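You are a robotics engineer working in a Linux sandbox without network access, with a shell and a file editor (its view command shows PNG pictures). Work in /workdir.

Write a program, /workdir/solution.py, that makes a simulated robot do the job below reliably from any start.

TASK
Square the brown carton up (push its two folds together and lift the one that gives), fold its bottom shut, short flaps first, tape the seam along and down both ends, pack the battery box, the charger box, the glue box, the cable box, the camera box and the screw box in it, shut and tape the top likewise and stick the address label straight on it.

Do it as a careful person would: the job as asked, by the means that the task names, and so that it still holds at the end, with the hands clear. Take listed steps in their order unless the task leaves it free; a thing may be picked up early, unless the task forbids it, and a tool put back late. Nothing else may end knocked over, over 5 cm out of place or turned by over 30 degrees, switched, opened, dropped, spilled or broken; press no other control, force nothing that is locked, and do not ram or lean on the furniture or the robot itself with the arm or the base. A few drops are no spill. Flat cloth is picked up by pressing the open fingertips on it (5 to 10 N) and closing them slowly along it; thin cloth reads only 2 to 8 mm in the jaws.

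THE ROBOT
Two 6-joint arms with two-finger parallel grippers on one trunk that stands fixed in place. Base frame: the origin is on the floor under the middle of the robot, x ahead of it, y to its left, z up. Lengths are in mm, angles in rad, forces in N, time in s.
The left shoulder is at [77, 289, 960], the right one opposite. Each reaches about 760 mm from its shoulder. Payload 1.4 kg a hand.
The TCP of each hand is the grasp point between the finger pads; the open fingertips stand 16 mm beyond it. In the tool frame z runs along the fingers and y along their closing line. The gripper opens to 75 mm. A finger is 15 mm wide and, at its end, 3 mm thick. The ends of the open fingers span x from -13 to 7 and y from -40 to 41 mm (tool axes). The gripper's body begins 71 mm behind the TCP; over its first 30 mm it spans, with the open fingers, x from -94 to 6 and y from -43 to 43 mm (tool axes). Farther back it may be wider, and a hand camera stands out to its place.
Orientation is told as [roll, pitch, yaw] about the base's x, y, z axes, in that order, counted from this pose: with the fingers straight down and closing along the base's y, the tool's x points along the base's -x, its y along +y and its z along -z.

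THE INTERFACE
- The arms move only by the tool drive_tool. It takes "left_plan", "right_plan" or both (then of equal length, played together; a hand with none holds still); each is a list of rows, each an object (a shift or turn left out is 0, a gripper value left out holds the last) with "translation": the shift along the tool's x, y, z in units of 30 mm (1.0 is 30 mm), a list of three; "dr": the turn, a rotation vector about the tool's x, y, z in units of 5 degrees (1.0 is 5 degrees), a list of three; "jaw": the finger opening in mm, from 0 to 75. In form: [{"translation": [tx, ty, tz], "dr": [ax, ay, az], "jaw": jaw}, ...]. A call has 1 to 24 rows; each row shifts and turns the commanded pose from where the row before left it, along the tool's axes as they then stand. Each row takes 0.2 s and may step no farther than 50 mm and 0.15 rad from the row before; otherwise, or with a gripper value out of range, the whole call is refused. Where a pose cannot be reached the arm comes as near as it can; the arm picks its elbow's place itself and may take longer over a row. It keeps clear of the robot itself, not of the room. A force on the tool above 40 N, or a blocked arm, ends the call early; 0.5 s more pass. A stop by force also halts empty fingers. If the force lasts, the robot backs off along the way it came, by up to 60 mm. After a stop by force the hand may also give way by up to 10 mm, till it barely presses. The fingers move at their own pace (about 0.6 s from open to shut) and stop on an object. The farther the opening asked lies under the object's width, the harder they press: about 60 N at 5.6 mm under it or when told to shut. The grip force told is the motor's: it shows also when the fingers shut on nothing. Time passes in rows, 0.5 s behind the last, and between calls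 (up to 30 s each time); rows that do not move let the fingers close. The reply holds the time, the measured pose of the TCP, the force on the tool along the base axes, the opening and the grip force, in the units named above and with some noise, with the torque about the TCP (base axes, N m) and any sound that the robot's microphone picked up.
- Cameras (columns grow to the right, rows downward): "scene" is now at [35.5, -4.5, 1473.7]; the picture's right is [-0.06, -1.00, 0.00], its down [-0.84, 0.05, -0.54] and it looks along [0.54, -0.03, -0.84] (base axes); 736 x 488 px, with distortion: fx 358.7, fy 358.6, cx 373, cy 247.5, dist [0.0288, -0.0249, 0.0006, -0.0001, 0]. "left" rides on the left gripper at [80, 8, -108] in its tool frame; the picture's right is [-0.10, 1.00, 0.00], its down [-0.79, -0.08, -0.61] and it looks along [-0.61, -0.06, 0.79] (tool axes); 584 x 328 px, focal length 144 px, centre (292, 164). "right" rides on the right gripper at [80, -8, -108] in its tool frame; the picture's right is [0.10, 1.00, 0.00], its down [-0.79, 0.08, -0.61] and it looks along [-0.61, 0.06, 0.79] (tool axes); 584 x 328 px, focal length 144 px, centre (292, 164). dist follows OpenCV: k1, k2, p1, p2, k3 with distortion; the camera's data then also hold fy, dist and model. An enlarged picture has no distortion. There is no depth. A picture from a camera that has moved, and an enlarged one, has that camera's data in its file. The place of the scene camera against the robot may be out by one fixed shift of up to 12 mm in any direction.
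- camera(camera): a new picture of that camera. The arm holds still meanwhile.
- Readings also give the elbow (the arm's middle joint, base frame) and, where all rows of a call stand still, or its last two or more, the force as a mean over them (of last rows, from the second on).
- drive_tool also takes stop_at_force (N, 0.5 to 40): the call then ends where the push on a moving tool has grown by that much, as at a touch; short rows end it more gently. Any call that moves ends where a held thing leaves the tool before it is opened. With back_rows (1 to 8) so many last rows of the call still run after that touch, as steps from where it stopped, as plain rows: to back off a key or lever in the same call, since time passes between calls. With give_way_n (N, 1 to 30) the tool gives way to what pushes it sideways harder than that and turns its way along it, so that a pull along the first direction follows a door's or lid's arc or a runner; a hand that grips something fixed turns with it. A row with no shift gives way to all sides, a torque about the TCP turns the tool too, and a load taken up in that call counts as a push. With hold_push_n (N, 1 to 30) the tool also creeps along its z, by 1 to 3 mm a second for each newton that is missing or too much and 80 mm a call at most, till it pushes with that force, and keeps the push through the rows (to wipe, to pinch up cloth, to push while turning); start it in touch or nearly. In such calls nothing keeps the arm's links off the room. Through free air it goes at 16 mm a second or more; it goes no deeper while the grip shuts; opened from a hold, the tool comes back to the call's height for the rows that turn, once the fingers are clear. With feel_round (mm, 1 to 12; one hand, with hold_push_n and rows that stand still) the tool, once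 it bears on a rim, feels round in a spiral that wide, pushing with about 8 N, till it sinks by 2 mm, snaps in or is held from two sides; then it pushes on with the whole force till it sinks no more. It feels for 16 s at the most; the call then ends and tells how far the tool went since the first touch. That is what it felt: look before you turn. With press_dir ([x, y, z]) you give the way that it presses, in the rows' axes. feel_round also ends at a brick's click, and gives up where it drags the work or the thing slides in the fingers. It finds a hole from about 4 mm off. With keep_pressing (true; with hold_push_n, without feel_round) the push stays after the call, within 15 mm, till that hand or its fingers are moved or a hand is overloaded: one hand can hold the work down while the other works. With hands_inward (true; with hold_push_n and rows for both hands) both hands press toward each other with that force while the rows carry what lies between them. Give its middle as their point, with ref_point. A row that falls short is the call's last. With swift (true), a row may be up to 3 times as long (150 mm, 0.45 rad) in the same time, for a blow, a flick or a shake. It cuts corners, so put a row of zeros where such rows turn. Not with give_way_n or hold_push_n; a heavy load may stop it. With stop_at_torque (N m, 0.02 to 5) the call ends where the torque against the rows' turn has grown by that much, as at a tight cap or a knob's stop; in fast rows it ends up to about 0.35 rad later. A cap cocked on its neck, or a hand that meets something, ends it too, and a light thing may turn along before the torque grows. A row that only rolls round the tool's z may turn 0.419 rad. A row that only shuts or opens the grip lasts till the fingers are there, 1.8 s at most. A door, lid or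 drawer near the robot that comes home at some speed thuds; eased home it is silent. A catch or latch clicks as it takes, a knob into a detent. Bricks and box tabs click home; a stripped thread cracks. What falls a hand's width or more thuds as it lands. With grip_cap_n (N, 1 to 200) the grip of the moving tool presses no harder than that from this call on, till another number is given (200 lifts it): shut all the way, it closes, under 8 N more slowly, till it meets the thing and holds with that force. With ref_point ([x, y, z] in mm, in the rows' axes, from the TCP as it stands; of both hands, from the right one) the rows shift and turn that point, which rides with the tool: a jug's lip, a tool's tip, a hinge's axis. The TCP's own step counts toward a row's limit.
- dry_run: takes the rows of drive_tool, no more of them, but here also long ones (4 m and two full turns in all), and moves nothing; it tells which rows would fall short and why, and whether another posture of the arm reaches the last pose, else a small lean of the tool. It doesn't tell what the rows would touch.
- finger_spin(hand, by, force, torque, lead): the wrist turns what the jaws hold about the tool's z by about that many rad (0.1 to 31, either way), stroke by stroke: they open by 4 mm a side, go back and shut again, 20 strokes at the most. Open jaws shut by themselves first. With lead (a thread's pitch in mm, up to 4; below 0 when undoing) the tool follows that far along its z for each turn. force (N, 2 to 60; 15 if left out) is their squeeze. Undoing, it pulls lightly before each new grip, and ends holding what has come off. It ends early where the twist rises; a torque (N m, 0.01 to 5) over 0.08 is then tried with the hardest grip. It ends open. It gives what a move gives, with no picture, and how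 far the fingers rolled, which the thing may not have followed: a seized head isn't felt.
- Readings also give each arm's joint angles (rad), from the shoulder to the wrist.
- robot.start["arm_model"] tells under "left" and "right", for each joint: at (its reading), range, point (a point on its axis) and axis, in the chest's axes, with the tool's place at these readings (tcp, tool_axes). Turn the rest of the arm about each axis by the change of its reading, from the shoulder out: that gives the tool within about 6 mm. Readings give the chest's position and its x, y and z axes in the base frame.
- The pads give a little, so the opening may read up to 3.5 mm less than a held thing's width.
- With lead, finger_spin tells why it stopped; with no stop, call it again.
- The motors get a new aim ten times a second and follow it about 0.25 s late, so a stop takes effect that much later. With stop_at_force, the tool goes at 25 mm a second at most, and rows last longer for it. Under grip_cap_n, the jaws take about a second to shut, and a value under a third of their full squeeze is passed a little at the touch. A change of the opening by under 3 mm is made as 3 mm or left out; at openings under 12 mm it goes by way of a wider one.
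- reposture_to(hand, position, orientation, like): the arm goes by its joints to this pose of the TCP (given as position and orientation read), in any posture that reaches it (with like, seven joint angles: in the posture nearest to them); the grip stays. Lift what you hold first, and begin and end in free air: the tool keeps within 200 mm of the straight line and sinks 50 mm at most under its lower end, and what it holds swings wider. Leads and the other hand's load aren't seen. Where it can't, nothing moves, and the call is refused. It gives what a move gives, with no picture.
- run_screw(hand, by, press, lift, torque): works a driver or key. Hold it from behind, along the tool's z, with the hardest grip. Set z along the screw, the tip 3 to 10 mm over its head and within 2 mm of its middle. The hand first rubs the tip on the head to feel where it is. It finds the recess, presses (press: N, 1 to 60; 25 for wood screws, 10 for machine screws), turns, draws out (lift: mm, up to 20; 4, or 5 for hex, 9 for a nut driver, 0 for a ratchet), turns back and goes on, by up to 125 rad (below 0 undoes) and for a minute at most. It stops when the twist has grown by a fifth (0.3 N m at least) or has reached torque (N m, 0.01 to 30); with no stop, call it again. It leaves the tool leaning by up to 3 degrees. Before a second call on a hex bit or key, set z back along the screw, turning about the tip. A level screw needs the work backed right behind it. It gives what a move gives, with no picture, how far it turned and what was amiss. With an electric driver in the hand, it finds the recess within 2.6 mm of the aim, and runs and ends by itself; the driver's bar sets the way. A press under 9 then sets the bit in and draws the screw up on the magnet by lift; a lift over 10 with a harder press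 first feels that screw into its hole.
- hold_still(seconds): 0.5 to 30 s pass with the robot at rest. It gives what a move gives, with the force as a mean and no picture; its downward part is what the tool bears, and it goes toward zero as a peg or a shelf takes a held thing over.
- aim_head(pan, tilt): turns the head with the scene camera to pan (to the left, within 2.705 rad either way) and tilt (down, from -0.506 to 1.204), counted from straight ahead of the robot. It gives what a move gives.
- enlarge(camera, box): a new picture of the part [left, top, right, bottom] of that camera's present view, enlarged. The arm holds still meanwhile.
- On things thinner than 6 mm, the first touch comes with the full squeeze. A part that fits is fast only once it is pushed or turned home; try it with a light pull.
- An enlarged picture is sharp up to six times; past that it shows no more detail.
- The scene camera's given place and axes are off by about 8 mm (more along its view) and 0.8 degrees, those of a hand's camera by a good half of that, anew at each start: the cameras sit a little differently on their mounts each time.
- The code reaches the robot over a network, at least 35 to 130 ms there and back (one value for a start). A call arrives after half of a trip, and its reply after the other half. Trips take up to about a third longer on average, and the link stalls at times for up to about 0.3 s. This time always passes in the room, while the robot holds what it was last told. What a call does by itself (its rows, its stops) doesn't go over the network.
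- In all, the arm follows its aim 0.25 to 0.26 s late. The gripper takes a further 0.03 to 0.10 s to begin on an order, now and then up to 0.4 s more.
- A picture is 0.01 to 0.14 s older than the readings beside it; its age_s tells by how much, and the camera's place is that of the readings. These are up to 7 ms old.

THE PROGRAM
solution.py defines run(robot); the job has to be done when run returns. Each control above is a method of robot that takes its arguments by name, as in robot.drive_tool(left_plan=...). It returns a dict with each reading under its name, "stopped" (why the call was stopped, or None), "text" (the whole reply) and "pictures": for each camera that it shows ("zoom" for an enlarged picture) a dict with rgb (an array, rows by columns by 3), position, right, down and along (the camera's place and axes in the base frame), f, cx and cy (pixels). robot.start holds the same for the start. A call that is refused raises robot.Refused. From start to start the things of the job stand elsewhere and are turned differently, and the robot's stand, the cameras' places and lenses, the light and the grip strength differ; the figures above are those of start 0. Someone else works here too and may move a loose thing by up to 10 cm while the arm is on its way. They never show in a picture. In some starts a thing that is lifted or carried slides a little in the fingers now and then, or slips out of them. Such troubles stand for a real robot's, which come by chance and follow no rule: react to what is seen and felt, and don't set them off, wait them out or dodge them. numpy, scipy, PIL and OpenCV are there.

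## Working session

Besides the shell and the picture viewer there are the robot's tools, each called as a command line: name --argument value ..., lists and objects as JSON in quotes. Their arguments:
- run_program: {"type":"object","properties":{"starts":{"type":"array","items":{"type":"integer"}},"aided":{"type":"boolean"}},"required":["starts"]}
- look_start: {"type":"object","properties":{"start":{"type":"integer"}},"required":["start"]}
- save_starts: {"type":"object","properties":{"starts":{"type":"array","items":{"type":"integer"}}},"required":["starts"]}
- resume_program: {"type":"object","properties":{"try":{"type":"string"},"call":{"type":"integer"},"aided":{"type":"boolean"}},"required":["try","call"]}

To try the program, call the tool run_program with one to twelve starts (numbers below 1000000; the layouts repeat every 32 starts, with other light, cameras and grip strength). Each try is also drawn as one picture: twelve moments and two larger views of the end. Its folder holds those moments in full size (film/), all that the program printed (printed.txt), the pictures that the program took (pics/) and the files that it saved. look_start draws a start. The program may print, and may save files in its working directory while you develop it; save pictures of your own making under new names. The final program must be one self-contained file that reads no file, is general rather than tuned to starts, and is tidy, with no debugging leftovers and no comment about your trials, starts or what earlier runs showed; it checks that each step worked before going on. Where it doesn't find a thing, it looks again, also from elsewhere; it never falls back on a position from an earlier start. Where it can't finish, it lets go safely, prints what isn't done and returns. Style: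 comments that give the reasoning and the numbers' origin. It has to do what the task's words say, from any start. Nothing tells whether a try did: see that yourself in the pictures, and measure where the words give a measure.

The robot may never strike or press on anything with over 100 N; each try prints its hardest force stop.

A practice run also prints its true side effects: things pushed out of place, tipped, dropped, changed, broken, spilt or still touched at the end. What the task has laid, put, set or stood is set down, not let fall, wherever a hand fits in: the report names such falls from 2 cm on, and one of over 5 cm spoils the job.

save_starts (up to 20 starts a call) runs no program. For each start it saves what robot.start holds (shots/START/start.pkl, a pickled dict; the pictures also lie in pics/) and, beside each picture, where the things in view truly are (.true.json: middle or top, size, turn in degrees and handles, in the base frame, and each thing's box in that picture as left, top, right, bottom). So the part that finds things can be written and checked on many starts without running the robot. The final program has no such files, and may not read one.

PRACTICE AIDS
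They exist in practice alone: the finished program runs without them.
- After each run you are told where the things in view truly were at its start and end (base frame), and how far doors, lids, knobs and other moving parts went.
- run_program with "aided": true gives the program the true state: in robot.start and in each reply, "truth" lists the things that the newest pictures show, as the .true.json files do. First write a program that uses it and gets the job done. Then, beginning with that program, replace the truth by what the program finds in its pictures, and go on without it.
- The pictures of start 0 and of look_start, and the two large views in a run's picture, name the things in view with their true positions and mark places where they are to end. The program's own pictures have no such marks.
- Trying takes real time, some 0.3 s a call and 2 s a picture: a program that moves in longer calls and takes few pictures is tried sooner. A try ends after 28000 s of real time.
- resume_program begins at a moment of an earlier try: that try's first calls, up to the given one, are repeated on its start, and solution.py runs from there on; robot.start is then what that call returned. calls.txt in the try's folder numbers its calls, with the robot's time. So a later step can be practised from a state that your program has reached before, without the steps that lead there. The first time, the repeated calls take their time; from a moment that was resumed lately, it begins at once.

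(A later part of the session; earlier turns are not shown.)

run_program --starts '[28,30,31,15,27,0,10,14]' --aided true

```text
start 28: the program ran to its end; ended at 1307 s after 705 calls; force stops 0; side effects: none; picture: runs/102_start28/film.png
truly, at the start (base frame, mm): battery box middle [359.0, 137.0, 749.0], turned -175.0 degrees; brown carton inside top [395.0, -105.0, 828.0], turned -90.0 degrees; charger box middle [634.0, 0.0, 757.0], turned -127.0 degrees; glue box middle [317.0, 244.0, 753.0], turned -180.0 degrees; cable box middle [511.0, 201.0, 752.0], turned 155.0 degrees; camera box middle [464.0, 308.0, 751.0], turned 115.0 degrees; screw box middle [334.0, 314.0, 750.0], turned -146.0 degrees; address label middle [615.0, 150.0, 815.0], turned -90.0 degrees; brown carton left bottom flap middle [350.0, -70.0, 749.0], turned to 0.0 degrees (shut 90.0, open 0.0); brown carton front bottom flap middle [346.0, -105.0, 742.0], turned to 0.0 degrees (shut 90.0, open 0.0); brown carton left wall middle [440.0, -70.0, 749.0], turned to 2.0 degrees (shut 90.0, open 0.0); brown carton back bottom flap middle [346.0, -275.0, 752.0], turned to 0.0 degrees (shut 90.0, open 0.0); brown carton back wall middle [440.0, -275.0, 752.0], turned to 178.0 degrees (shut 90.0, open 0.0); brown carton left top flap middle [530.0, -70.0, 749.0], turned to 0.0 degrees (shut 90.0, open 0.0); label feeder middle [641.0, 150.0, 777.0], turned -90.0 degrees; brown carton back top flap middle [534.0, -275.0, 752.0], turned to 0.0 degrees (shut 90.0, open 0.0)
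truly, at the end (base frame, mm): brown carton middle [492.0, -29.0, 792.0], turned -41.0 degrees; address label middle [413.0, -131.0, 845.0], turned -131.0 degrees; red tape gun middle [447.0, -570.0, 769.0], turned 1.0 degrees
truly, parts that move: brown carton left bottom flap turns from 90 (shut) to 0 (open) degrees: 0 at the start, 0 to 155.2 on the way, 89.7 at the end; brown carton front bottom flap turns from 90 (shut) to 0 (open) degrees: 0 at the start, -0.1 to 90.3 on the way, 90 at the end; brown carton left wall turns from 90 (shut) to 0 (open) degrees: 2 at the start, 2 to 92.9 on the way, 91.9 at the end; brown carton back bottom flap turns from 90 (shut) to 0 (open) degrees: 0 at the start, 0 to 90.3 on the way, 90 at the end; brown carton back wall turns from 90 (shut) to 0 (open) degrees: 178 at the start, 45 to 178 on the way, 88.1 at the end; brown carton left top flap turns from 90 (shut) to 0 (open) degrees: 0 at the start, 0 to 153 on the way, 90.4 at the end; brown carton back top flap turns from 90 (shut) to 0 (open) degrees: 0 at the start, -0.4 to 90.3 on the way, 90.1 at the end; brown carton front top flap turns from 90 (shut) to 0 (open) degrees: 0 at the start, 0 to 90.3 on the way, 90.3 at the end
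The parcel is packed, taped and labelled.

start 30: the program ran to its end; ended at 1329 s after 737 calls; force stops 0; side effects: none; picture: runs/102_start30/film.png
truly, at the start (base frame, mm): battery box middle [304.0, 70.0, 749.0], turned 155.0 degrees; brown carton inside top [345.0, -105.0, 828.0], turned -90.0 degrees; charger box middle [273.0, 309.0, 757.0], turned 111.0 degrees; glue box middle [516.0, 278.0, 753.0], turned 138.0 degrees; cable box middle [560.0, -31.0, 752.0], turned 93.0 degrees; camera box middle [395.0, 165.0, 751.0], turned 3.0 degrees; screw box middle [375.0, 315.0, 750.0], turned -161.0 degrees; address label middle [565.0, 150.0, 815.0], turned -90.0 degrees; brown carton left bottom flap middle [300.0, -70.0, 749.0], turned to 0.0 degrees (shut 90.0, open 0.0); brown carton front bottom flap middle [296.0, -105.0, 742.0], turned to 0.0 degrees (shut 90.0, open 0.0); brown carton left wall middle [390.0, -70.0, 749.0], turned to 2.0 degrees (shut 90.0, open 0.0); brown carton back bottom flap middle [296.0, -275.0, 752.0], turned to 0.0 degrees (shut 90.0, open 0.0); brown carton back wall middle [390.0, -275.0, 752.0], turned to 178.0 degrees (shut 90.0, open 0.0); brown carton left top flap middle [480.0, -70.0, 749.0], turned to 0.0 degrees (shut 90.0, open 0.0); brown carton front top flap middle [484.0, -105.0, 742.0], turned to 0.0 degrees (shut 90.0, open 0.0); brown carton back top flap middle [484.0, -275.0, 752.0], turned to 0.0 degrees (shut 90.0, open 0.0)
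truly, at the end (base frame, mm): brown carton middle [492.0, -44.0, 792.0], turned -46.0 degrees; address label middle [408.0, -136.0, 845.0], turned -136.0 degrees; red tape gun middle [401.0, -573.0, 769.0], turned 5.0 degrees
truly, parts that move: brown carton left bottom flap turns from 90 (shut) to 0 (open) degrees: 0 at the start, 0 to 154.2 on the way, 89.7 at the end; brown carton front bottom flap turns from 90 (shut) to 0 (open) degrees: 0 at the start, -0.1 to 90.3 on the way, 90 at the end; brown carton left wall turns from 90 (shut) to 0 (open) degrees: 2 at the start, 2 to 92.8 on the way, 89 at the end; brown carton back bottom flap turns from 90 (shut) to 0 (open) degrees: 0 at the start, 0 to 90.3 on the way, 90 at the end; brown carton back wall turns from 90 (shut) to 0 (open) degrees: 178 at the start, 45 to 178 on the way, 91 at the end; brown carton left top flap turns from 90 (shut) to 0 (open) degrees: 0 at the start, 0 to 157.7 on the way, 93.2 at the end; brown carton front top flap turns from 90 (shut) to 0 (open) degrees: 0 at the start, -0.7 to 90.4 on the way, 90.3 at the end; brown carton back top flap turns from 90 (shut) to 0 (open) degrees: 0 at the start, 0 to 90.4 on the way, 90.2 at the end
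The parcel is packed, taped and labelled.

start 31: the program ran to its end; ended at 1433 s after 781 calls; force stops 0; side effects: none; picture: runs/102_start31/film.png
truly, at the start (base frame, mm): battery box middle [328.0, 129.0, 749.0], turned -31.0 degrees; brown carton inside top [372.0, -164.0, 828.0], turned -84.0 degrees; charger box middle [671.0, 226.0, 757.0], turned -136.0 degrees; glue box middle [369.0, 299.0, 753.0], turned -85.0 degrees; cable box middle [423.0, 5.0, 752.0], turned 3.0 degrees; camera box middle [554.0, 219.0, 751.0], turned 177.0 degrees; screw box middle [463.0, 127.0, 750.0], turned -125.0 degrees; address label middle [615.0, 100.0, 815.0], turned -90.0 degrees; brown carton left bottom flap middle [323.0, -133.0, 749.0], turned to 0.0 degrees (shut 90.0, open 0.0); brown carton front bottom flap middle [323.0, -169.0, 742.0], turned to 0.0 degrees (shut 90.0, open 0.0); brown carton left wall middle [413.0, -124.0, 749.0], turned to 2.0 degrees (shut 90.0, open 0.0); brown carton left top flap middle [502.0, -116.0, 749.0], turned to 0.0 degrees (shut 90.0, open 0.0); brown carton back bottom flap middle [340.0, -338.0, 752.0], turned to 0.0 degrees (shut 90.0, open 0.0); brown carton back wall middle [433.0, -328.0, 752.0], turned to 178.0 degrees (shut 90.0, open 0.0); brown carton back top flap middle [526.0, -319.0, 752.0], turned to 0.0 degrees (shut 90.0, open 0.0); label feeder middle [641.0, 100.0, 777.0], turned -90.0 degrees
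truly, at the end (base frame, mm): brown carton middle [515.0, -57.0, 792.0], turned -46.0 degrees; address label middle [429.0, -154.0, 845.0], turned -135.0 degrees; red tape gun middle [487.0, -570.0, 769.0], turned 20.0 degrees
truly, parts that move: brown carton left bottom flap turns from 90 (shut) to 0 (open) degrees: 0 at the start, 0 to 156.9 on the way, 89.7 at the end; brown carton front bottom flap turns from 90 (shut) to 0 (open) degrees: 0 at the start, -1.7 to 90.4 on the way, 90 at the end; brown carton left wall turns from 90 (shut) to 0 (open) degrees: 2 at the start, 2 to 93 on the way, 89.1 at the end; brown carton left top flap turns from 90 (shut) to 0 (open) degrees: 0 at the start, 0 to 156.4 on the way, 92.6 at the end; brown carton back bottom flap turns from 90 (shut) to 0 (open) degrees: 0 at the start, -1.9 to 90.4 on the way, 90 at the end; brown carton back wall turns from 90 (shut) to 0 (open) degrees: 178 at the start, 45 to 178 on the way, 90.9 at the end; brown carton back top flap turns from 90 (shut) to 0 (open) degrees: 0 at the start, 0 to 90.3 on the way, 90.1 at the end; brown carton front top flap turns from 90 (shut) to 0 (open) degrees: 0 at the start, 0 to 90.4 on the way, 90.2 at the end
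stick the label on: a move was cut short (row 21 (row 21: the arm would meet the robot's body; short by 15.0 mm and 0.035 rad))
stick the label on: a move was cut short (row 21 (row 21: the arm would meet the robot's body; short by 16.0 mm and 0.035 rad))
stick the label on: a move was cut short (row 21 (row 21: the arm would meet the robot's body; short by 6.0 mm and 0.017 rad))
The parcel is packed, taped and labelled.

start 15: the program ran to its end; ended at 1262 s after 709 calls; force stops 0; side effects: none; picture: runs/102_start15/film.png
truly, at the start (base frame, mm): brown carton middle [495.0, -231.0, 742.0], turned -76.0 degrees; battery box middle [428.0, 159.0, 749.0], turned 4.0 degrees; brown carton inside top [452.0, -242.0, 828.0], turned -76.0 degrees; charger box middle [525.0, 56.0, 757.0], turned 91.0 degrees; glue box middle [490.0, 362.0, 753.0], turned -143.0 degrees; cable box middle [618.0, 113.0, 752.0], turned -106.0 degrees; camera box middle [493.0, 264.0, 751.0], turned -168.0 degrees; screw box middle [611.0, -43.0, 750.0], turned -157.0 degrees; address label middle [596.0, 263.0, 815.0], turned -95.0 degrees; brown carton left bottom flap middle [399.0, -219.0, 749.0], turned to 0.0 degrees (shut 90.0, open 0.0); brown carton front bottom flap middle [404.0, -254.0, 742.0], turned to 0.0 degrees (shut 90.0, open 0.0); brown carton left wall middle [486.0, -197.0, 749.0], turned to 2.0 degrees (shut 90.0, open 0.0); brown carton left top flap middle [573.0, -175.0, 749.0], turned to 0.0 degrees (shut 90.0, open 0.0); brown carton front top flap middle [586.0, -208.0, 742.0], turned to 0.0 degrees (shut 90.0, open 0.0); brown carton back bottom flap middle [446.0, -419.0, 752.0], turned to 0.0 degrees (shut 90.0, open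 0.0); brown carton back wall middle [537.0, -396.0, 752.0], turned to 178.0 degrees (shut 90.0, open 0.0)
truly, at the end (base frame, mm): brown carton middle [497.0, -49.0, 792.0], turned -46.0 degrees; brown carton inside top [435.0, -109.0, 748.0], turned -46.0 degrees; charger box middle [473.0, -70.0, 762.0], turned 135.0 degrees; camera box middle [469.0, -74.0, 790.0], turned 135.0 degrees; address label middle [596.0, 263.0, 815.0], turned -95.0 degrees
truly, parts that move: brown carton left bottom flap turns from 90 (shut) to 0 (open) degrees: 0 at the start, -2.1 to 152.6 on the way, 89.7 at the end; brown carton front bottom flap turns from 90 (shut) to 0 (open) degrees: 0 at the start, -0.1 to 90.3 on the way, 90 at the end; brown carton left wall turns from 90 (shut) to 0 (open) degrees: 2 at the start, 2 to 122.3 on the way, 89.5 at the end; brown carton left top flap turns from 90 (shut) to 0 (open) degrees: 0 at the start, -0.3 to 159.6 on the way, 94.4 at the end; brown carton front top flap turns from 90 (shut) to 0 (open) degrees: 0 at the start, -1.8 to 90.5 on the way, 53.2 at the end; brown carton back bottom flap turns from 90 (shut) to 0 (open) degrees: 0 at the start, -1 to 90.3 on the way, 90 at the end; brown carton back wall turns from 90 (shut) to 0 (open) degrees: 178 at the start, 45 to 178 on the way, 90.5 at the end; brown carton back top flap turns from 90 (shut) to 0 (open) degrees: 0 at the start, 0 to 90.5 on the way, 53.2 at the end
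tape the bottom: the tape gun does not sit in the hand as it should
tape the bottom: a move was cut short (stopped in row 13 (right hand): the held thing left the tool; the commanded pose is now the measured one)
tape the top: the gun lies out of reach
tape the top: the gun lies out of reach
tape the top: the gun lies out of reach
tape the top: the gun lies out of reach
tape the top: the gun lies out of reach
tape the top: the gun lies out of reach
put the tape gun back: the gun lies out of reach
put the tape gun back: the gun lies out of reach
put the tape gun back: the gun lies out of reach
put the tape gun back: the gun lies out of reach
put the tape gun back: the gun lies out of reach
put the tape gun back: the gun lies out of reach
Not done: tape the top; stick the label on; put the tape gun back

start 27: the program ran to its end; ended at 1426 s after 813 calls; force stops 0; side effects: none; picture: runs/102_start27/film.png
truly, at the start (base frame, mm): brown carton middle [404.0, -111.0, 742.0], turned -77.0 degrees; battery box middle [307.0, 142.0, 749.0], turned 89.0 degrees; brown carton inside top [360.0, -121.0, 828.0], turned -77.0 degrees; charger box middle [429.0, 88.0, 757.0], turned -25.0 degrees; glue box middle [388.0, 211.0, 753.0], turned 76.0 degrees; cable box middle [511.0, 286.0, 752.0], turned 159.0 degrees; camera box middle [324.0, 370.0, 751.0], turned 158.0 degrees; screw box middle [587.0, -37.0, 750.0], turned 19.0 degrees; address label middle [565.0, 150.0, 815.0], turned -90.0 degrees; brown carton left bottom flap middle [308.0, -97.0, 749.0], turned to 0.0 degrees (shut 90.0, open 0.0); brown carton front bottom flap middle [312.0, -132.0, 742.0], turned to 0.0 degrees (shut 90.0, open 0.0); brown carton left wall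 middle [396.0, -77.0, 749.0], turned to 2.0 degrees (shut 90.0, open 0.0); brown carton back bottom flap middle [351.0, -298.0, 752.0], turned to 0.0 degrees (shut 90.0, open 0.0); brown carton left top flap middle [483.0, -57.0, 749.0], turned to 0.0 degrees (shut 90.0, open 0.0); brown carton front top flap middle [495.0, -90.0, 742.0], turned to 0.0 degrees (shut 90.0, open 0.0); brown carton back wall middle [442.0, -277.0, 752.0], turned to 178.0 degrees (shut 90.0, open 0.0)
truly, at the end (base frame, mm): brown carton middle [480.0, -28.0, 792.0], turned -47.0 degrees; address label middle [389.0, -122.0, 845.0], turned -136.0 degrees; red tape gun middle [442.0, -619.0, 769.0], turned -5.0 degrees
truly, parts that move: brown carton left bottom flap turns from 90 (shut) to 0 (open) degrees: 0 at the start, -0.1 to 155.8 on the way, 89.7 at the end; brown carton front bottom flap turns from 90 (shut) to 0 (open) degrees: 0 at the start, -0.1 to 90.4 on the way, 90 at the end; brown carton left wall turns from 90 (shut) to 0 (open) degrees: 2 at the start, 2 to 92.9 on the way, 89.3 at the end; brown carton back bottom flap turns from 90 (shut) to 0 (open) degrees: 0 at the start, 0 to 90.4 on the way, 90 at the end; brown carton left top flap turns from 90 (shut) to 0 (open) degrees: 0 at the start, 0 to 160 on the way, 94.5 at the end; brown carton front top flap turns from 90 (shut) to 0 (open) degrees: 0 at the start, 0 to 90.5 on the way, 90.4 at the end; brown carton back wall turns from 90 (shut) to 0 (open) degrees: 178 at the start, 45 to 178 on the way, 90.7 at the end; brown carton back top flap turns from 90 (shut) to 0 (open) degrees: 0 at the start, -0.7 to 90.5 on the way, 90.3 at the end
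make room: a move was cut short (stopped in row 5 (left hand): the held thing left the tool; the commanded pose is now the measured one)
the battery has slipped out
square the carton up: the right fold did not give
tape the top: a move was cut short (stopped in row 9 (right hand): the held thing left the tool; the commanded pose is now the measured one)
the gun has slipped out
tape the top: the fingers did not close on the gun
The parcel is packed, taped and labelled.

start 0: the program ran to its end; ended at 907 s after 546 calls; force stops 0; side effects: none; picture: runs/102_start0/film.png
truly, at the start (base frame, mm): battery box middle [346.0, 21.0, 749.0], turned -77.0 degrees; brown carton inside top [457.0, -125.0, 828.0], turned -102.0 degrees; charger box middle [384.0, 131.0, 757.0], turned -24.0 degrees; glue box middle [626.0, 223.0, 753.0], turned -175.0 degrees; cable box middle [577.0, 56.0, 752.0], turned -111.0 degrees; camera box middle [453.0, 259.0, 751.0], turned 21.0 degrees; screw box middle [490.0, 66.0, 750.0], turned -156.0 degrees; address label middle [674.0, 63.0, 815.0], turned -78.0 degrees; brown carton left bottom flap middle [420.0, -82.0, 749.0], turned to 0.0 degrees (shut 90.0, open 0.0); brown carton front bottom flap middle [409.0, -115.0, 742.0], turned to 0.0 degrees (shut 90.0, open 0.0); brown carton back bottom flap middle [375.0, -282.0, 752.0], turned to 0.0 degrees (shut 90.0, open 0.0); brown carton left wall middle [508.0, -100.0, 749.0], turned to 2.0 degrees (shut 90.0, open 0.0); brown carton back wall middle [467.0, -300.0, 752.0], turned to 178.0 degrees (shut 90.0, open 0.0); brown carton left top flap middle [596.0, -118.0, 749.0], turned to 0.0 degrees (shut 90.0, open 0.0); label feeder middle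 [700.0, 68.0, 777.0], turned -78.0 degrees
truly, at the end (base frame, mm): brown carton middle [487.0, -32.0, 792.0], turned -93.0 degrees; battery box middle [479.0, 377.0, 764.0], turned -88.0 degrees; brown carton inside top [401.0, -28.0, 748.0], turned -93.0 degrees; charger box middle [331.0, 383.0, 757.0], turned -90.0 degrees; glue box middle [357.0, 219.0, 753.0], turned -180.0 degrees; cable box middle [340.0, 293.0, 752.0], turned -180.0 degrees; camera box middle [494.0, 334.0, 751.0], turned 27.0 degrees; screw box middle [403.0, 384.0, 750.0], turned 90.0 degrees; address label middle [674.0, 63.0, 815.0], turned -78.0 degrees
truly, parts that move: brown carton left bottom flap turns from 90 (shut) to 0 (open) degrees: 0 at the start, -0.4 to 156.3 on the way, 89.9 at the end; brown carton front bottom flap turns from 90 (shut) to 0 (open) degrees: 0 at the start, -0.1 to 90.3 on the way, 90.2 at the end; brown carton back bottom flap turns from 90 (shut) to 0 (open) degrees: 0 at the start, 0 to 90.3 on the way, 90.1 at the end; brown carton left wall turns from 90 (shut) to 0 (open) degrees: 2 at the start, 2 to 92.9 on the way, 87.7 at the end; brown carton back wall turns from 90 (shut) to 0 (open) degrees: 178 at the start, 45 to 178 on the way, 92.3 at the end; brown carton left top flap turns from 90 (shut) to 0 (open) degrees: 0 at the start, 0 to 1.3 on the way, 1.1 at the end; brown carton front top flap turns from 90 (shut) to 0 (open) degrees: 0 at the start, 0 to 2 on the way, 0.1 at the end; brown carton back top flap turns from 90 (shut) to 0 (open) degrees: 0 at the start, -0.1 to 1.1 on the way, 1 at the end
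pack the battery box: the battery is not in sight
pack the battery box: the battery is not in sight
pack the battery box: the battery is not in sight
pack the battery box: the battery is not in sight
pack the battery box: the battery is not in sight
pack the battery box: the battery is not in sight
Not done: pack the battery box; pack the charger box; pack the glue box; pack the cable box; pack the camera box; pack the screw box; fold the top flaps; tape the top; stick the label on

start 10: the program ran to its end; ended at 1391 s after 782 calls; force stops 0; side effects: none; picture: runs/102_start10/film.png
truly, at the start (base frame, mm): brown carton middle [440.0, -255.0, 742.0], turned -90.0 degrees; battery box middle [378.0, -70.0, 749.0], turned -148.0 degrees; brown carton inside top [395.0, -255.0, 828.0], turned -90.0 degrees; charger box middle [348.0, 162.0, 757.0], turned -155.0 degrees; glue box middle [271.0, 159.0, 753.0], turned 82.0 degrees; cable box middle [513.0, -99.0, 752.0], turned -9.0 degrees; camera box middle [311.0, 29.0, 751.0], turned 40.0 degrees; screw box middle [433.0, 139.0, 750.0], turned -81.0 degrees; address label middle [615.0, 0.0, 815.0], turned -90.0 degrees; brown carton left bottom flap middle [350.0, -220.0, 749.0], turned to 0.0 degrees (shut 90.0, open 0.0); brown carton front bottom flap middle [346.0, -255.0, 742.0], turned to 0.0 degrees (shut 90.0, open 0.0); brown carton left wall middle [440.0, -220.0, 749.0], turned to 2.0 degrees (shut 90.0, open 0.0); brown carton back bottom flap middle [346.0, -425.0, 752.0], turned to 0.0 degrees (shut 90.0, open 0.0); brown carton back wall middle [440.0, -425.0, 752.0], turned to 178.0 degrees (shut 90.0, open 0.0); brown carton left top flap middle [530.0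, -220.0, 749.0], turned to 0.0 degrees (shut 90.0, open 0.0); brown carton front top flap middle [534.0, -255.0, 742.0], turned to 0.0 degrees (shut 90.0, open 0.0)
truly, at the end (base frame, mm): brown carton middle [437.0, -76.0, 792.0], turned -47.0 degrees; address label middle [351.0, -176.0, 845.0], turned -136.0 degrees; red tape gun middle [440.0, -717.0, 769.0], turned 5.0 degrees; brown carton back wall middle [315.0, -200.0, 792.0], turned to 92.3 degrees (shut 90.0, open 0.0)
truly, parts that move: brown carton left bottom flap turns from 90 (shut) to 0 (open) degrees: 0 at the start, -1.3 to 156 on the way, 89.7 at the end; brown carton front bottom flap turns from 90 (shut) to 0 (open) degrees: 0 at the start, -0.1 to 90.3 on the way, 90 at the end; brown carton left wall turns from 90 (shut) to 0 (open) degrees: 2 at the start, 2 to 114.1 on the way, 87.7 at the end; brown carton back bottom flap turns from 90 (shut) to 0 (open) degrees: 0 at the start, -1.1 to 90.3 on the way, 90 at the end; brown carton back wall turns from 90 (shut) to 0 (open) degrees: 178 at the start, 45 to 178 on the way, 92.3 at the end; brown carton left top flap turns from 90 (shut) to 0 (open) degrees: 0 at the start, -1.1 to 160.3 on the way, 94.7 at the end; brown carton front top flap turns from 90 (shut) to 0 (open) degrees: 0 at the start, 0 to 90.4 on the way, 90.3 at the end; brown carton back top flap turns from 90 (shut) to 0 (open) degrees: 0 at the start, 0 to 90.3 on the way, 90.1 at the end
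pack the cable box: the fingers did not close on the cable
The parcel is packed, taped and labelled.

start 14: the program ran to its end; ended at 1409 s after 756 calls; force stops 0; side effects: none; picture: runs/102_start14/film.png
truly, at the start (base frame, mm): battery box middle [285.0, -15.0, 749.0], turned 2.0 degrees; brown carton inside top [345.0, -205.0, 828.0], turned -90.0 degrees; charger box middle [240.0, 65.0, 757.0], turned -93.0 degrees; glue box middle [343.0, 63.0, 753.0], turned 13.0 degrees; cable box middle [415.0, -15.0, 752.0], turned -2.0 degrees; camera box middle [421.0, 141.0, 751.0], turned 111.0 degrees; screw box middle [286.0, 201.0, 750.0], turned 6.0 degrees; address label middle [565.0, 50.0, 815.0], turned -90.0 degrees; brown carton left bottom flap middle [300.0, -170.0, 749.0], turned to 0.0 degrees (shut 90.0, open 0.0); brown carton front bottom flap middle [296.0, -205.0, 742.0], turned to 0.0 degrees (shut 90.0, open 0.0); brown carton left wall middle [390.0, -170.0, 749.0], turned to 2.0 degrees (shut 90.0, open 0.0); brown carton back bottom flap middle [296.0, -375.0, 752.0], turned to 0.0 degrees (shut 90.0, open 0.0); brown carton left top flap middle [480.0, -170.0, 749.0], turned to 0.0 degrees (shut 90.0, open 0.0); brown carton front top flap middle [484.0, -205.0, 742.0], turned to 0.0 degrees (shut 90.0, open 0.0); brown carton back wall middle [390.0, -375.0, 752.0], turned to 178.0 degrees (shut 90.0, open 0.0); label feeder middle [591.0, 50.0, 777.0], turned -90.0 degrees
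truly, at the end (base frame, mm): brown carton middle [500.0, -110.0, 792.0], turned -59.0 degrees; address label middle [387.0, -188.0, 845.0], turned -148.0 degrees; red tape gun middle [388.0, -670.0, 769.0], turned 3.0 degrees; brown carton back wall middle [348.0, -194.0, 792.0], turned to 87.9 degrees (shut 90.0, open 0.0)
truly, parts that move: brown carton left bottom flap turns from 90 (shut) to 0 (open) degrees: 0 at the start, -1.8 to 159.7 on the way, 89.7 at the end; brown carton front bottom flap turns from 90 (shut) to 0 (open) degrees: 0 at the start, -2.2 to 90.3 on the way, 90 at the end; brown carton left wall turns from 90 (shut) to 0 (open) degrees: 2 at the start, 2 to 118.6 on the way, 92.1 at the end; brown carton back bottom flap turns from 90 (shut) to 0 (open) degrees: 0 at the start, -2.2 to 90.4 on the way, 90 at the end; brown carton left top flap turns from 90 (shut) to 0 (open) degrees: 0 at the start, 0 to 151.5 on the way, 90 at the end; brown carton front top flap turns from 90 (shut) to 0 (open) degrees: 0 at the start, 0 to 90.3 on the way, 90.3 at the end; brown carton back wall turns from 90 (shut) to 0 (open) degrees: 178 at the start, 45 to 178 on the way, 87.9 at the end; brown carton back top flap turns from 90 (shut) to 0 (open) degrees: 0 at the start, 0 to 90.3 on the way, 90.1 at the end
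The parcel is packed, taped and labelled.
```

```bash
cd /workdir && F='s/  +/ /g; s/\[ /[/g; s/(lb|rb|lw|rw|lt|rt|fb|bb|ft|bt|bw)=[-0-9]+ //g'; echo == 0; grep -n 'battery' runs/102_start0/log.txt | sed -E "$F" | cut -c1-150 | head -22; echo == 15;  awk '/===== tape the bottom/,/===== stand it/' runs/102_start15/log.txt | grep '>\|FIT gun\|FIT slip\|EXC\|left the\|thud' | sed -E "$F" | cut -c1-170 | head -50; grep 'FIT gun' runs/102_start15/log.txt | tail -2 | sed -E "$F" | cut -c1-150
```

```text
== 0
8:[6 10] FIT battery 0.98 [6] [346.4 6.3 -77.1] | true [346.0, 21.0, 749.0] -77.0 tilt 0 @6
41:[42 80] battery [344.4 16.4 -76.8] [346.0, 21.0, 749.0] -77.0 tilt 0 @42
118:[101 168] > park battery
119:[101 168] > take battery
121:[103 171] FIT battery 1.00 [103] [344.5 15.9 -77.2] | true [346.0, 21.0, 749.0] -77.0 tilt 0 @103
137:[118 190] FIT battery 0.58 [118] [476.7 358.2 -89.7] | true [479.0, 377.0, 764.0] -88.0 tilt 17 @118
488:[408 743] ===== pack the battery box
489:[408 743] > pack battery
491:[409 743] > take battery
493:[411 748] FIT battery 0.47 [411] [476.4 354.7 -90.5] | true [479.0, 377.0, 764.0] -88.0 tilt 17 @411
494:[411 748] FIT battery 0.36 [411] [466.4 367.7 -85.2] | true [479.0, 377.0, 764.0] -88.0 tilt 17 @411
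495:[411 748] FIT battery 0.47 [411] [477.7 355.1 -93.5] | true [479.0, 377.0, 764.0] -88.0 tilt 17 @411
496:[411 748] FIT battery 0.35 [411] [469.1 354.8 -77.6] | true [479.0, 377.0, 764.0] -88.0 tilt 17 @411
497:[411 748] FIT battery 0.26 [411] [480. 372. -98.6] | true [479.0, 377.0, 764.0] -88.0 tilt 17 @411
498:[411 748] FIT battery 0.25 [411] [467.9 347.6 -62.8] | true [479.0, 377.0, 764.0] -88.0 tilt 17 @411
499:[411 748] FIT battery 0.22 [411] [485.1 347.4 -114.5] | true [479.0, 377.0, 764.0] -88.0 tilt 17 @411
500:[411 748] FIT battery 0.22 [411] [476. 357. -50.] | true [479.0, 377.0, 764.0] -88.0 tilt 17 @411
501:[411 748] FIT battery 0.21 [411] [479.6 352.8 -129.6] | true [479.0, 377.0, 764.0] -88.0 tilt 17 @411
503:[415 754] FIT battery 0.35 [415] [487.5 376.7 -79.2] | true [479.0, 377.0, 764.0] -88.0 tilt 17 @415
504:[418 756] FIT battery 0.33 [418] [487.6 379.3 -72.1] | true [479.0, 377.0, 764.0] -88.0 tilt 17 @418
505:[421 758] FIT battery 0.31 [421] [488.2 377.7 -79.9] | true [479.0, 377.0, 764.0] -88.0 tilt 17 @421
506:[423 760] EXC take Failed('the battery is not in sight')
== 15
[279 514] > tape
[280 514] > carry
[293 543] > take gun
[295 547] FIT gun 0.45 [295] [386.4 -718.4 4.9] | true [389.0, -714.0, 769.0] 6.0 tilt 0 @295
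[295 547] FIT gun 0.35 [295] [390.7 -714.6 9.2] | true [389.0, -714.0, 769.0] 6.0 tilt 0 @295
[295 547] FIT gun 0.50 [295] [389.8 -713.8 7.5] | true [389.0, -714.0, 769.0] 6.0 tilt 0 @295
[295 547] FIT gun 0.22 [295] [400.4 -734.1 29.7] | true [389.0, -714.0, 769.0] 6.0 tilt 0 @295
[295 547] FIT gun 0.25 [295] [387. -698.8 -15.6] | true [389.0, -714.0, 769.0] 6.0 tilt 0 @295
[295 547] FIT gun 0.31 [295] [399.7 -727.4 33.2] | true [389.0, -714.0, 769.0] 6.0 tilt 0 @295
[295 547] FIT gun 0.26 [295] [387.4 -693.1 -24.3] | true [389.0, -714.0, 769.0] 6.0 tilt 0 @295
[295 547] FIT gun 0.27 [295] [405.8 -731.6 44.3] | true [389.0, -714.0, 769.0] 6.0 tilt 0 @295
[295 547] FIT gun 0.26 [295] [387.8 -689.1 -30.4] | true [389.0, -714.0, 769.0] 6.0 tilt 0 @295
[299 553] FIT gun 0.71 [299] [386.4 -705. -8.9] | true [389.0, -714.0, 769.0] 6.0 tilt 0 @299
[299 553] > park gun
[299 553] > take gun
[301 556] FIT gun 0.29 [301] [400.6 -707.5 -9.2] | true [389.0, -714.0, 769.0] 6.0 tilt 0 @301
[301 556] FIT gun 0.64 [301] [403.7 -717.9 5.8] | true [389.0, -714.0, 769.0] 6.0 tilt 0 @301
[301 556] > take gun
[303 559] FIT gun 0.62 [303] [398.2 -715.2 5.8] | true [389.0, -714.0, 769.0] 6.0 tilt 0 @303
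[310 567] > put right [402. -686. 20.]
[316 574] FIT gun 0.50 [316] [399.4 -687.4 19.1] | true [391.0, -687.0, 769.0] 20.0 tilt 0 @316
[316 574] > take gun
[319 582] FIT gun 0.52 [319] [389.8 -692.5 19.5] | true [391.0, -687.0, 769.0] 20.0 tilt 0 @319
[329 591] > lay_tape
[331 602] > shut_long_flaps [441.5 -116.7 43.1]
[342 619] > see_gun_in_hand
[344 619] FIT slip 0.45 [343, 344] [4.8 -0.2 -10.3 -0.9 1. -1.4] | true [609.0, -311.0, 974.0] 131.0 tilt 91 @344
[344 619] EXC see_gun_in_hand Failed('the tape gun does not sit in the hand as it should')
[344 619] EXC lay_tape Failed('the tape gun does not sit in the hand as it should')
[344 619] EXC tape Failed('the tape gun does not sit in the hand as it should')
[344 619] > back_off
[347 624] > tape
[350 632] > lay_tape
[351 633] > shut_long_flaps [433.9 -114.3 44.4]
[363 650] > see_gun_in_hand
[365 650] FIT slip 0.58 [364, 365] [4.8 -0.6 -14.6 -1. -1.1 1.7] | true [605.0, -303.0, 976.0] 133.0 tilt 91 @365
[397 709] > put right [389.8 -692.5 19.5]
[408 735] FIT gun 0.49 [408] [387.5 -694.3 20.5] | true [388.0, -689.0, 769.0] 21.0 tilt 0 @408
[408 735] FIT gun 0.46 [408] [388.3 -688.8 23.6] | true [388.0, -689.0, 769.0] 21.0 tilt 0 @408
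[408 735] FIT gun 0.28 [408] [384.1 -688.8 11. ] | true [388.0, -689.0, 769.0] 21.0 tilt 0 @408
[408 735] FIT gun 0.27 [408] [397.3 -703.8 41.5] | true [388.0, -689.0, 769.0] 21.0 tilt 0 @408
[408 735] FIT gun 0.26 [408] [381.3 -681.8 -0. ] | true [388.0, -689.0, 769.0] 21.0 tilt 0 @408
[408 735] FIT gun 0.26 [408] [400.5 -705.5 47.5] | true [388.0, -689.0, 769.0] 21.0 tilt 0 @408
[408 735] FIT gun 0.23 [408] [379.9 -676.8 -7.3] | true [388.0, -689.0, 769.0] 21.0 tilt 0 @408
[408 735] FIT gun 0.24 [408] [408.6 -708.7 60.4] | true [388.0, -689.0, 769.0] 21.0 tilt 0 @408
[408 735] FIT gun 0.23 [408] [379.8 -666.7 -22.4] | true [388.0, -689.0, 769.0] 21.0 tilt 0 @408
[414 744] EXC tape Failed('a move was cut short (stopped in row 13 (right hand): the held thing left the tool; the commanded pose is now the measured one)')
[414 744] > back_off
[417 748] > tape
[663 1217] FIT gun 0.00 [663] [383.2 -667.5 -20.5] | true [570.0, -443.0, 769.0] -166.0 tilt 0 @663
[667 1222] FIT gun 0.62 [667] [568.9 -439.7 200.3] | true [570.0, -443.0, 769.0] -166.0 tilt 0 @663
```

View /workdir/runs/102_start0/film.png

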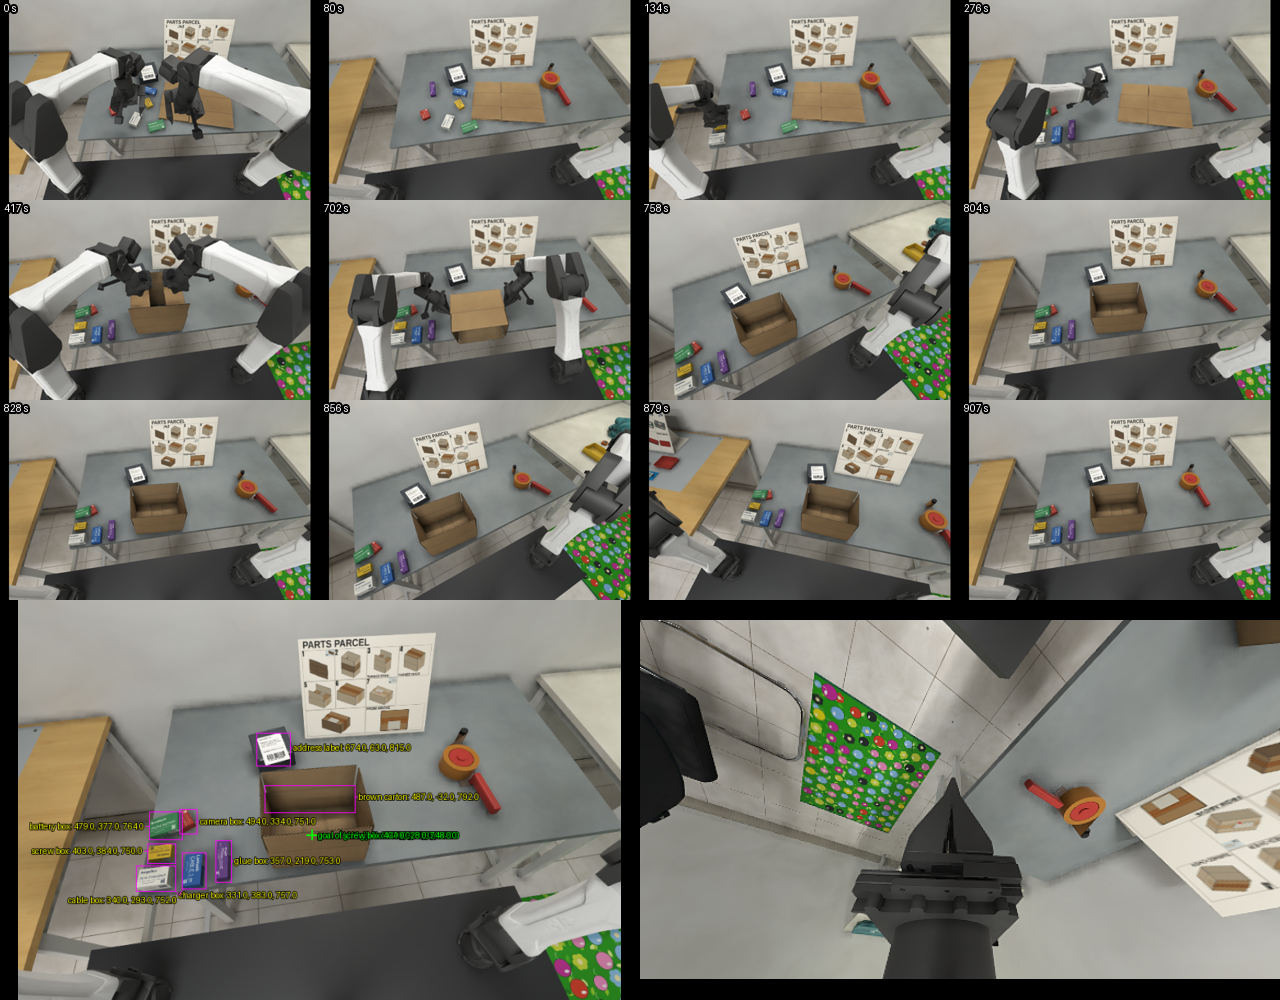

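```bash
cd /workdir; wc -l src/*.py; grep -n 'EXC\|=====\|TAPE\|FOLDED' runs/102_start0/log.txt | head -40; cat runs/102_start0/printed.txt | head -20
```

```text
   238 src/bot.py
   152 src/core.py
   110 src/dbg.py
   119 src/dev.py
    85 src/find.py
   775 src/job.py
   231 src/plan.py
   201 src/poses.py
    97 src/room.py
   258 src/scene.py
   212 src/see.py
   106 src/things.py
  2584 total
1:[  0    0] ===== look round
47:[ 42   80] ===== make room
176:[150  232] ===== square the carton up
238:[204  353] ===== turn its bottom up
255:[220  385] ===== fold the bottom flaps
273:[236  409]  FOLDED inside [398.0, -35.0, 921.0] -92.0 lb=156 lw=92 lt=1 rt=-0 rw=92 rb=152 
306:[268  464]  FOLDED inside [397.0, -35.0, 921.0] -95.0 lb=92 fb=90 bb=81 lw=92 rw=92 rb=90 
322:[275  489] ===== tape the bottom
442:[365  653]  TAPE True
443:[365  653] ===== stand it upright
488:[408  743] ===== pack the battery box
506:[423  760]   EXC take Failed('the battery is not in sight')
507:[423  760]  EXC pack Failed('the battery is not in sight')
522:[444  785]  EXC pack Failed('the battery is not in sight')
537:[465  809]  EXC pack Failed('the battery is not in sight')
552:[486  834]  EXC pack Failed('the battery is not in sight')
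567:[507  858]  EXC pack Failed('the battery is not in sight')
582:[528  883]  EXC pack Failed('the battery is not in sight')
587:[531  886] ===== put the tape gun back
604:[544  903] ===== clear the hands
pack the battery box: the battery is not in sight
pack the battery box: the battery is not in sight
pack the battery box: the battery is not in sight
pack the battery box: the battery is not in sight
pack the battery box: the battery is not in sight
pack the battery box: the battery is not in sight
Not done: pack the battery box; pack the charger box; pack the glue box; pack the cable box; pack the camera box; pack the screw box; fold the top flaps; tape the top; stick the label on
```

```bash
cd /workdir; grep -n '    def \|^class \|^def ' src/job.py src/scene.py src/plan.py | cut -c1-150
```

```text
src/job.py:5:class Job:
src/job.py:6:    def __init__(self, robot):
src/job.py:13:    def carton(self):
src/job.py:17:    def tipped(self):
src/job.py:20:    def supposing(self, entries, values):
src/job.py:26:    def expect(self, entries, values):
src/job.py:30:    def flaps(self, short):
src/job.py:34:    def shut(self, short):
src/job.py:38:    def check_carton(self, *others):
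src/job.py:45:    def confirm_carton(self):
src/job.py:54:    def holds(self, hand):
src/job.py:61:    def forget(self, hand):
src/job.py:66:    def note_grip(self, hand, name, grasp):
src/job.py:74:    def best_grasp(self, name, grasps):
src/job.py:78:    def still_there(self, hand, name):
src/job.py:86:    def take(self, name, grasp):
src/job.py:113:    def set_down(self, hand, pose, opening):
src/job.py:121:    def put(self, hand, place):
src/job.py:133:    def refind(self, name):
src/job.py:139:    def draw_near(self, name, end, lean):
src/job.py:154:    def park(self, name):
src/job.py:175:    def fetch(self, name):
src/job.py:190:    def look_round(self):
src/job.py:195:    def make_room(self):
src/job.py:205:    def see_flat(self):
src/job.py:211:    def slide_flat(self, end):
src/job.py:216:        def poses(hand, option):
src/job.py:222:        def rating(hand, option):
src/job.py:241:    def lay_ready(self):
src/job.py:256:    def hold_ledge(self):
src/job.py:277:    def raise_wall(self, place, angles, table, force=1.5):
src/job.py:281:    def square_once(self):
src/job.py:315:    def square_up(self):
src/job.py:330:    def carry(self, way_from):
src/job.py:337:        def go(stop, off=0.0, squeeze=0.0, effort=lambda hand: 0, **options):
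src/job.py:341:        def share(last, stop, hand):
src/job.py:366:    def move_to(self, place):
src/job.py:375:    def tip_till(self, tipped):
src/job.py:393:    def fold(self, pose_of, normal_of, angles, force, most):
src/job.py:410:    def come_to_flaps(self, pose_of, normal_of, angle):
src/job.py:418:    def fold_short_flaps(self):
src/job.py:422:        def pose_of(hand, angle, off=3.0):
src/job.py:425:        def normal_of(hand, angle):
src/job.py:440:    def crease_long_flaps(self):
src/job.py:444:        def pose_of(hand, angle, off=3.0):
src/job.py:447:        def normal_of(hand, angle):
src/job.py:464:    def fold_flaps(self):
src/job.py:474:    def see_gun_in_hand(self):
src/job.py:485:    def shut_long_flaps(self, place, top):
src/job.py:501:    def lay_tape(self):
src/job.py:508:        def roll(along, height, pitch, push=(0, 0), step=7):
src/job.py:555:    def lay_gun_down(self):
src/job.py:563:    def tape(self):
src/job.py:589:    def over_carton(self):
src/job.py:593:    def pack(self, name):
src/job.py:627:    def take_label(self):
src/job.py:638:        def pose(along, up):
src/job.py:641:        def on_feeder():
src/job.py:663:    def stick_label(self):
src/job.py:675:        def dab(along, across, then=lambda: None):
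src/job.py:681:        def let_go():
src/job.py:698:    def return_gun(self):
src/job.py:718:    def free_hands(self):
src/job.py:724:    def steps(self):
src/job.py:725:        def closing(end):
src/job.py:733:    def back_off(self):
src/job.py:753:    def attempt(self, name, step):
src/job.py:768:def run(robot):
src/scene.py:18:class Scene:
src/scene.py:21:    def __init__(self, robot, arms):
src/scene.py:28:    def look(self, camera, box=None):
src/scene.py:42:    def look_closer(self, *names):
src/scene.py:51:    def aim(self, pan, tilt):
src/scene.py:55:    def locate(self, name, views, spread=(15, 15, 8), play=25, least=SEEN):
src/scene.py:63:    def locate_under(self, hand, name):
src/scene.py:74:    def seek(self, name, fresh=True):
src/scene.py:90:    def find(self, name, fresh=True):
src/scene.py:94:    def turn_right_way_round(self, view):
src/scene.py:98:        def darkness(y):
src/scene.py:105:    def survey(self):
src/scene.py:135:    def fixtures(self):
src/scene.py:142:    def block_of(self, name, state=None):
src/scene.py:150:    def blocks(self, *but):
src/scene.py:153:    def room(self, hand, pose, blocks, push=(0, 0, 0), jaw=0.0, carried=None):
src/scene.py:165:    def go(self, hand, pose, jaw=None, but=()):
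src/scene.py:177:        def raised(q, by):
src/scene.py:180:        def rating(route):
src/scene.py:197:    def rest(self, *hands):
src/scene.py:202:    def see_carton(self, *others):
src/scene.py:210:        def match(guesses, view, free, plays, enough):
src/scene.py:234:    def sees_inside(self, name):
src/scene.py:241:    def sees_tape(self, top):
src/scene.py:249:        def colour(view, stations, *asides):
src/scene.py:253:        def taped(view, stations, glint=math.inf):
src/plan.py:9:class Plan:
src/plan.py:13:    def __init__(self, scene):
src/plan.py:27:    def choose(self, places, needs):
src/plan.py:31:        def rating(place):
src/plan.py:48:    def support(self, place, least):
src/plan.py:52:    def pokes(self, way, blocks):
src/plan.py:58:        def rating(hand, lean):
src/plan.py:70:    def poking(self, way):
src/plan.py:76:    def folding(place, top):
src/plan.py:82:    def squaring_needs(self, place):
src/plan.py:83:        def poses():
src/plan.py:95:    def tipping_needs(self, place):
src/plan.py:96:        def poses():
src/plan.py:102:    def taping_needs(self, place):
src/plan.py:107:        def poses():
src/plan.py:124:    def packing_needs(self, place):
src/plan.py:125:        def poses():
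src/plan.py:132:    def label_grasp(self, place):
src/plan.py:140:    def labelling_needs(self, place):
src/plan.py:141:        def poses():
src/plan.py:147:    def drag_route(self, start):
src/plan.py:154:        def swept(stops):
src/plan.py:157:        def rating(stops):
src/plan.py:167:    def grasp_room(self, name, state, grasp, blocks):
src/plan.py:178:    def drawing(self, name):
src/plan.py:185:        def lean_for(end):
src/plan.py:189:        def rating(end):
src/plan.py:199:    def out_of_the_way(self, name, state):
src/plan.py:209:    def parking(self, name, grasp):
src/plan.py:221:        def rating(option):
```

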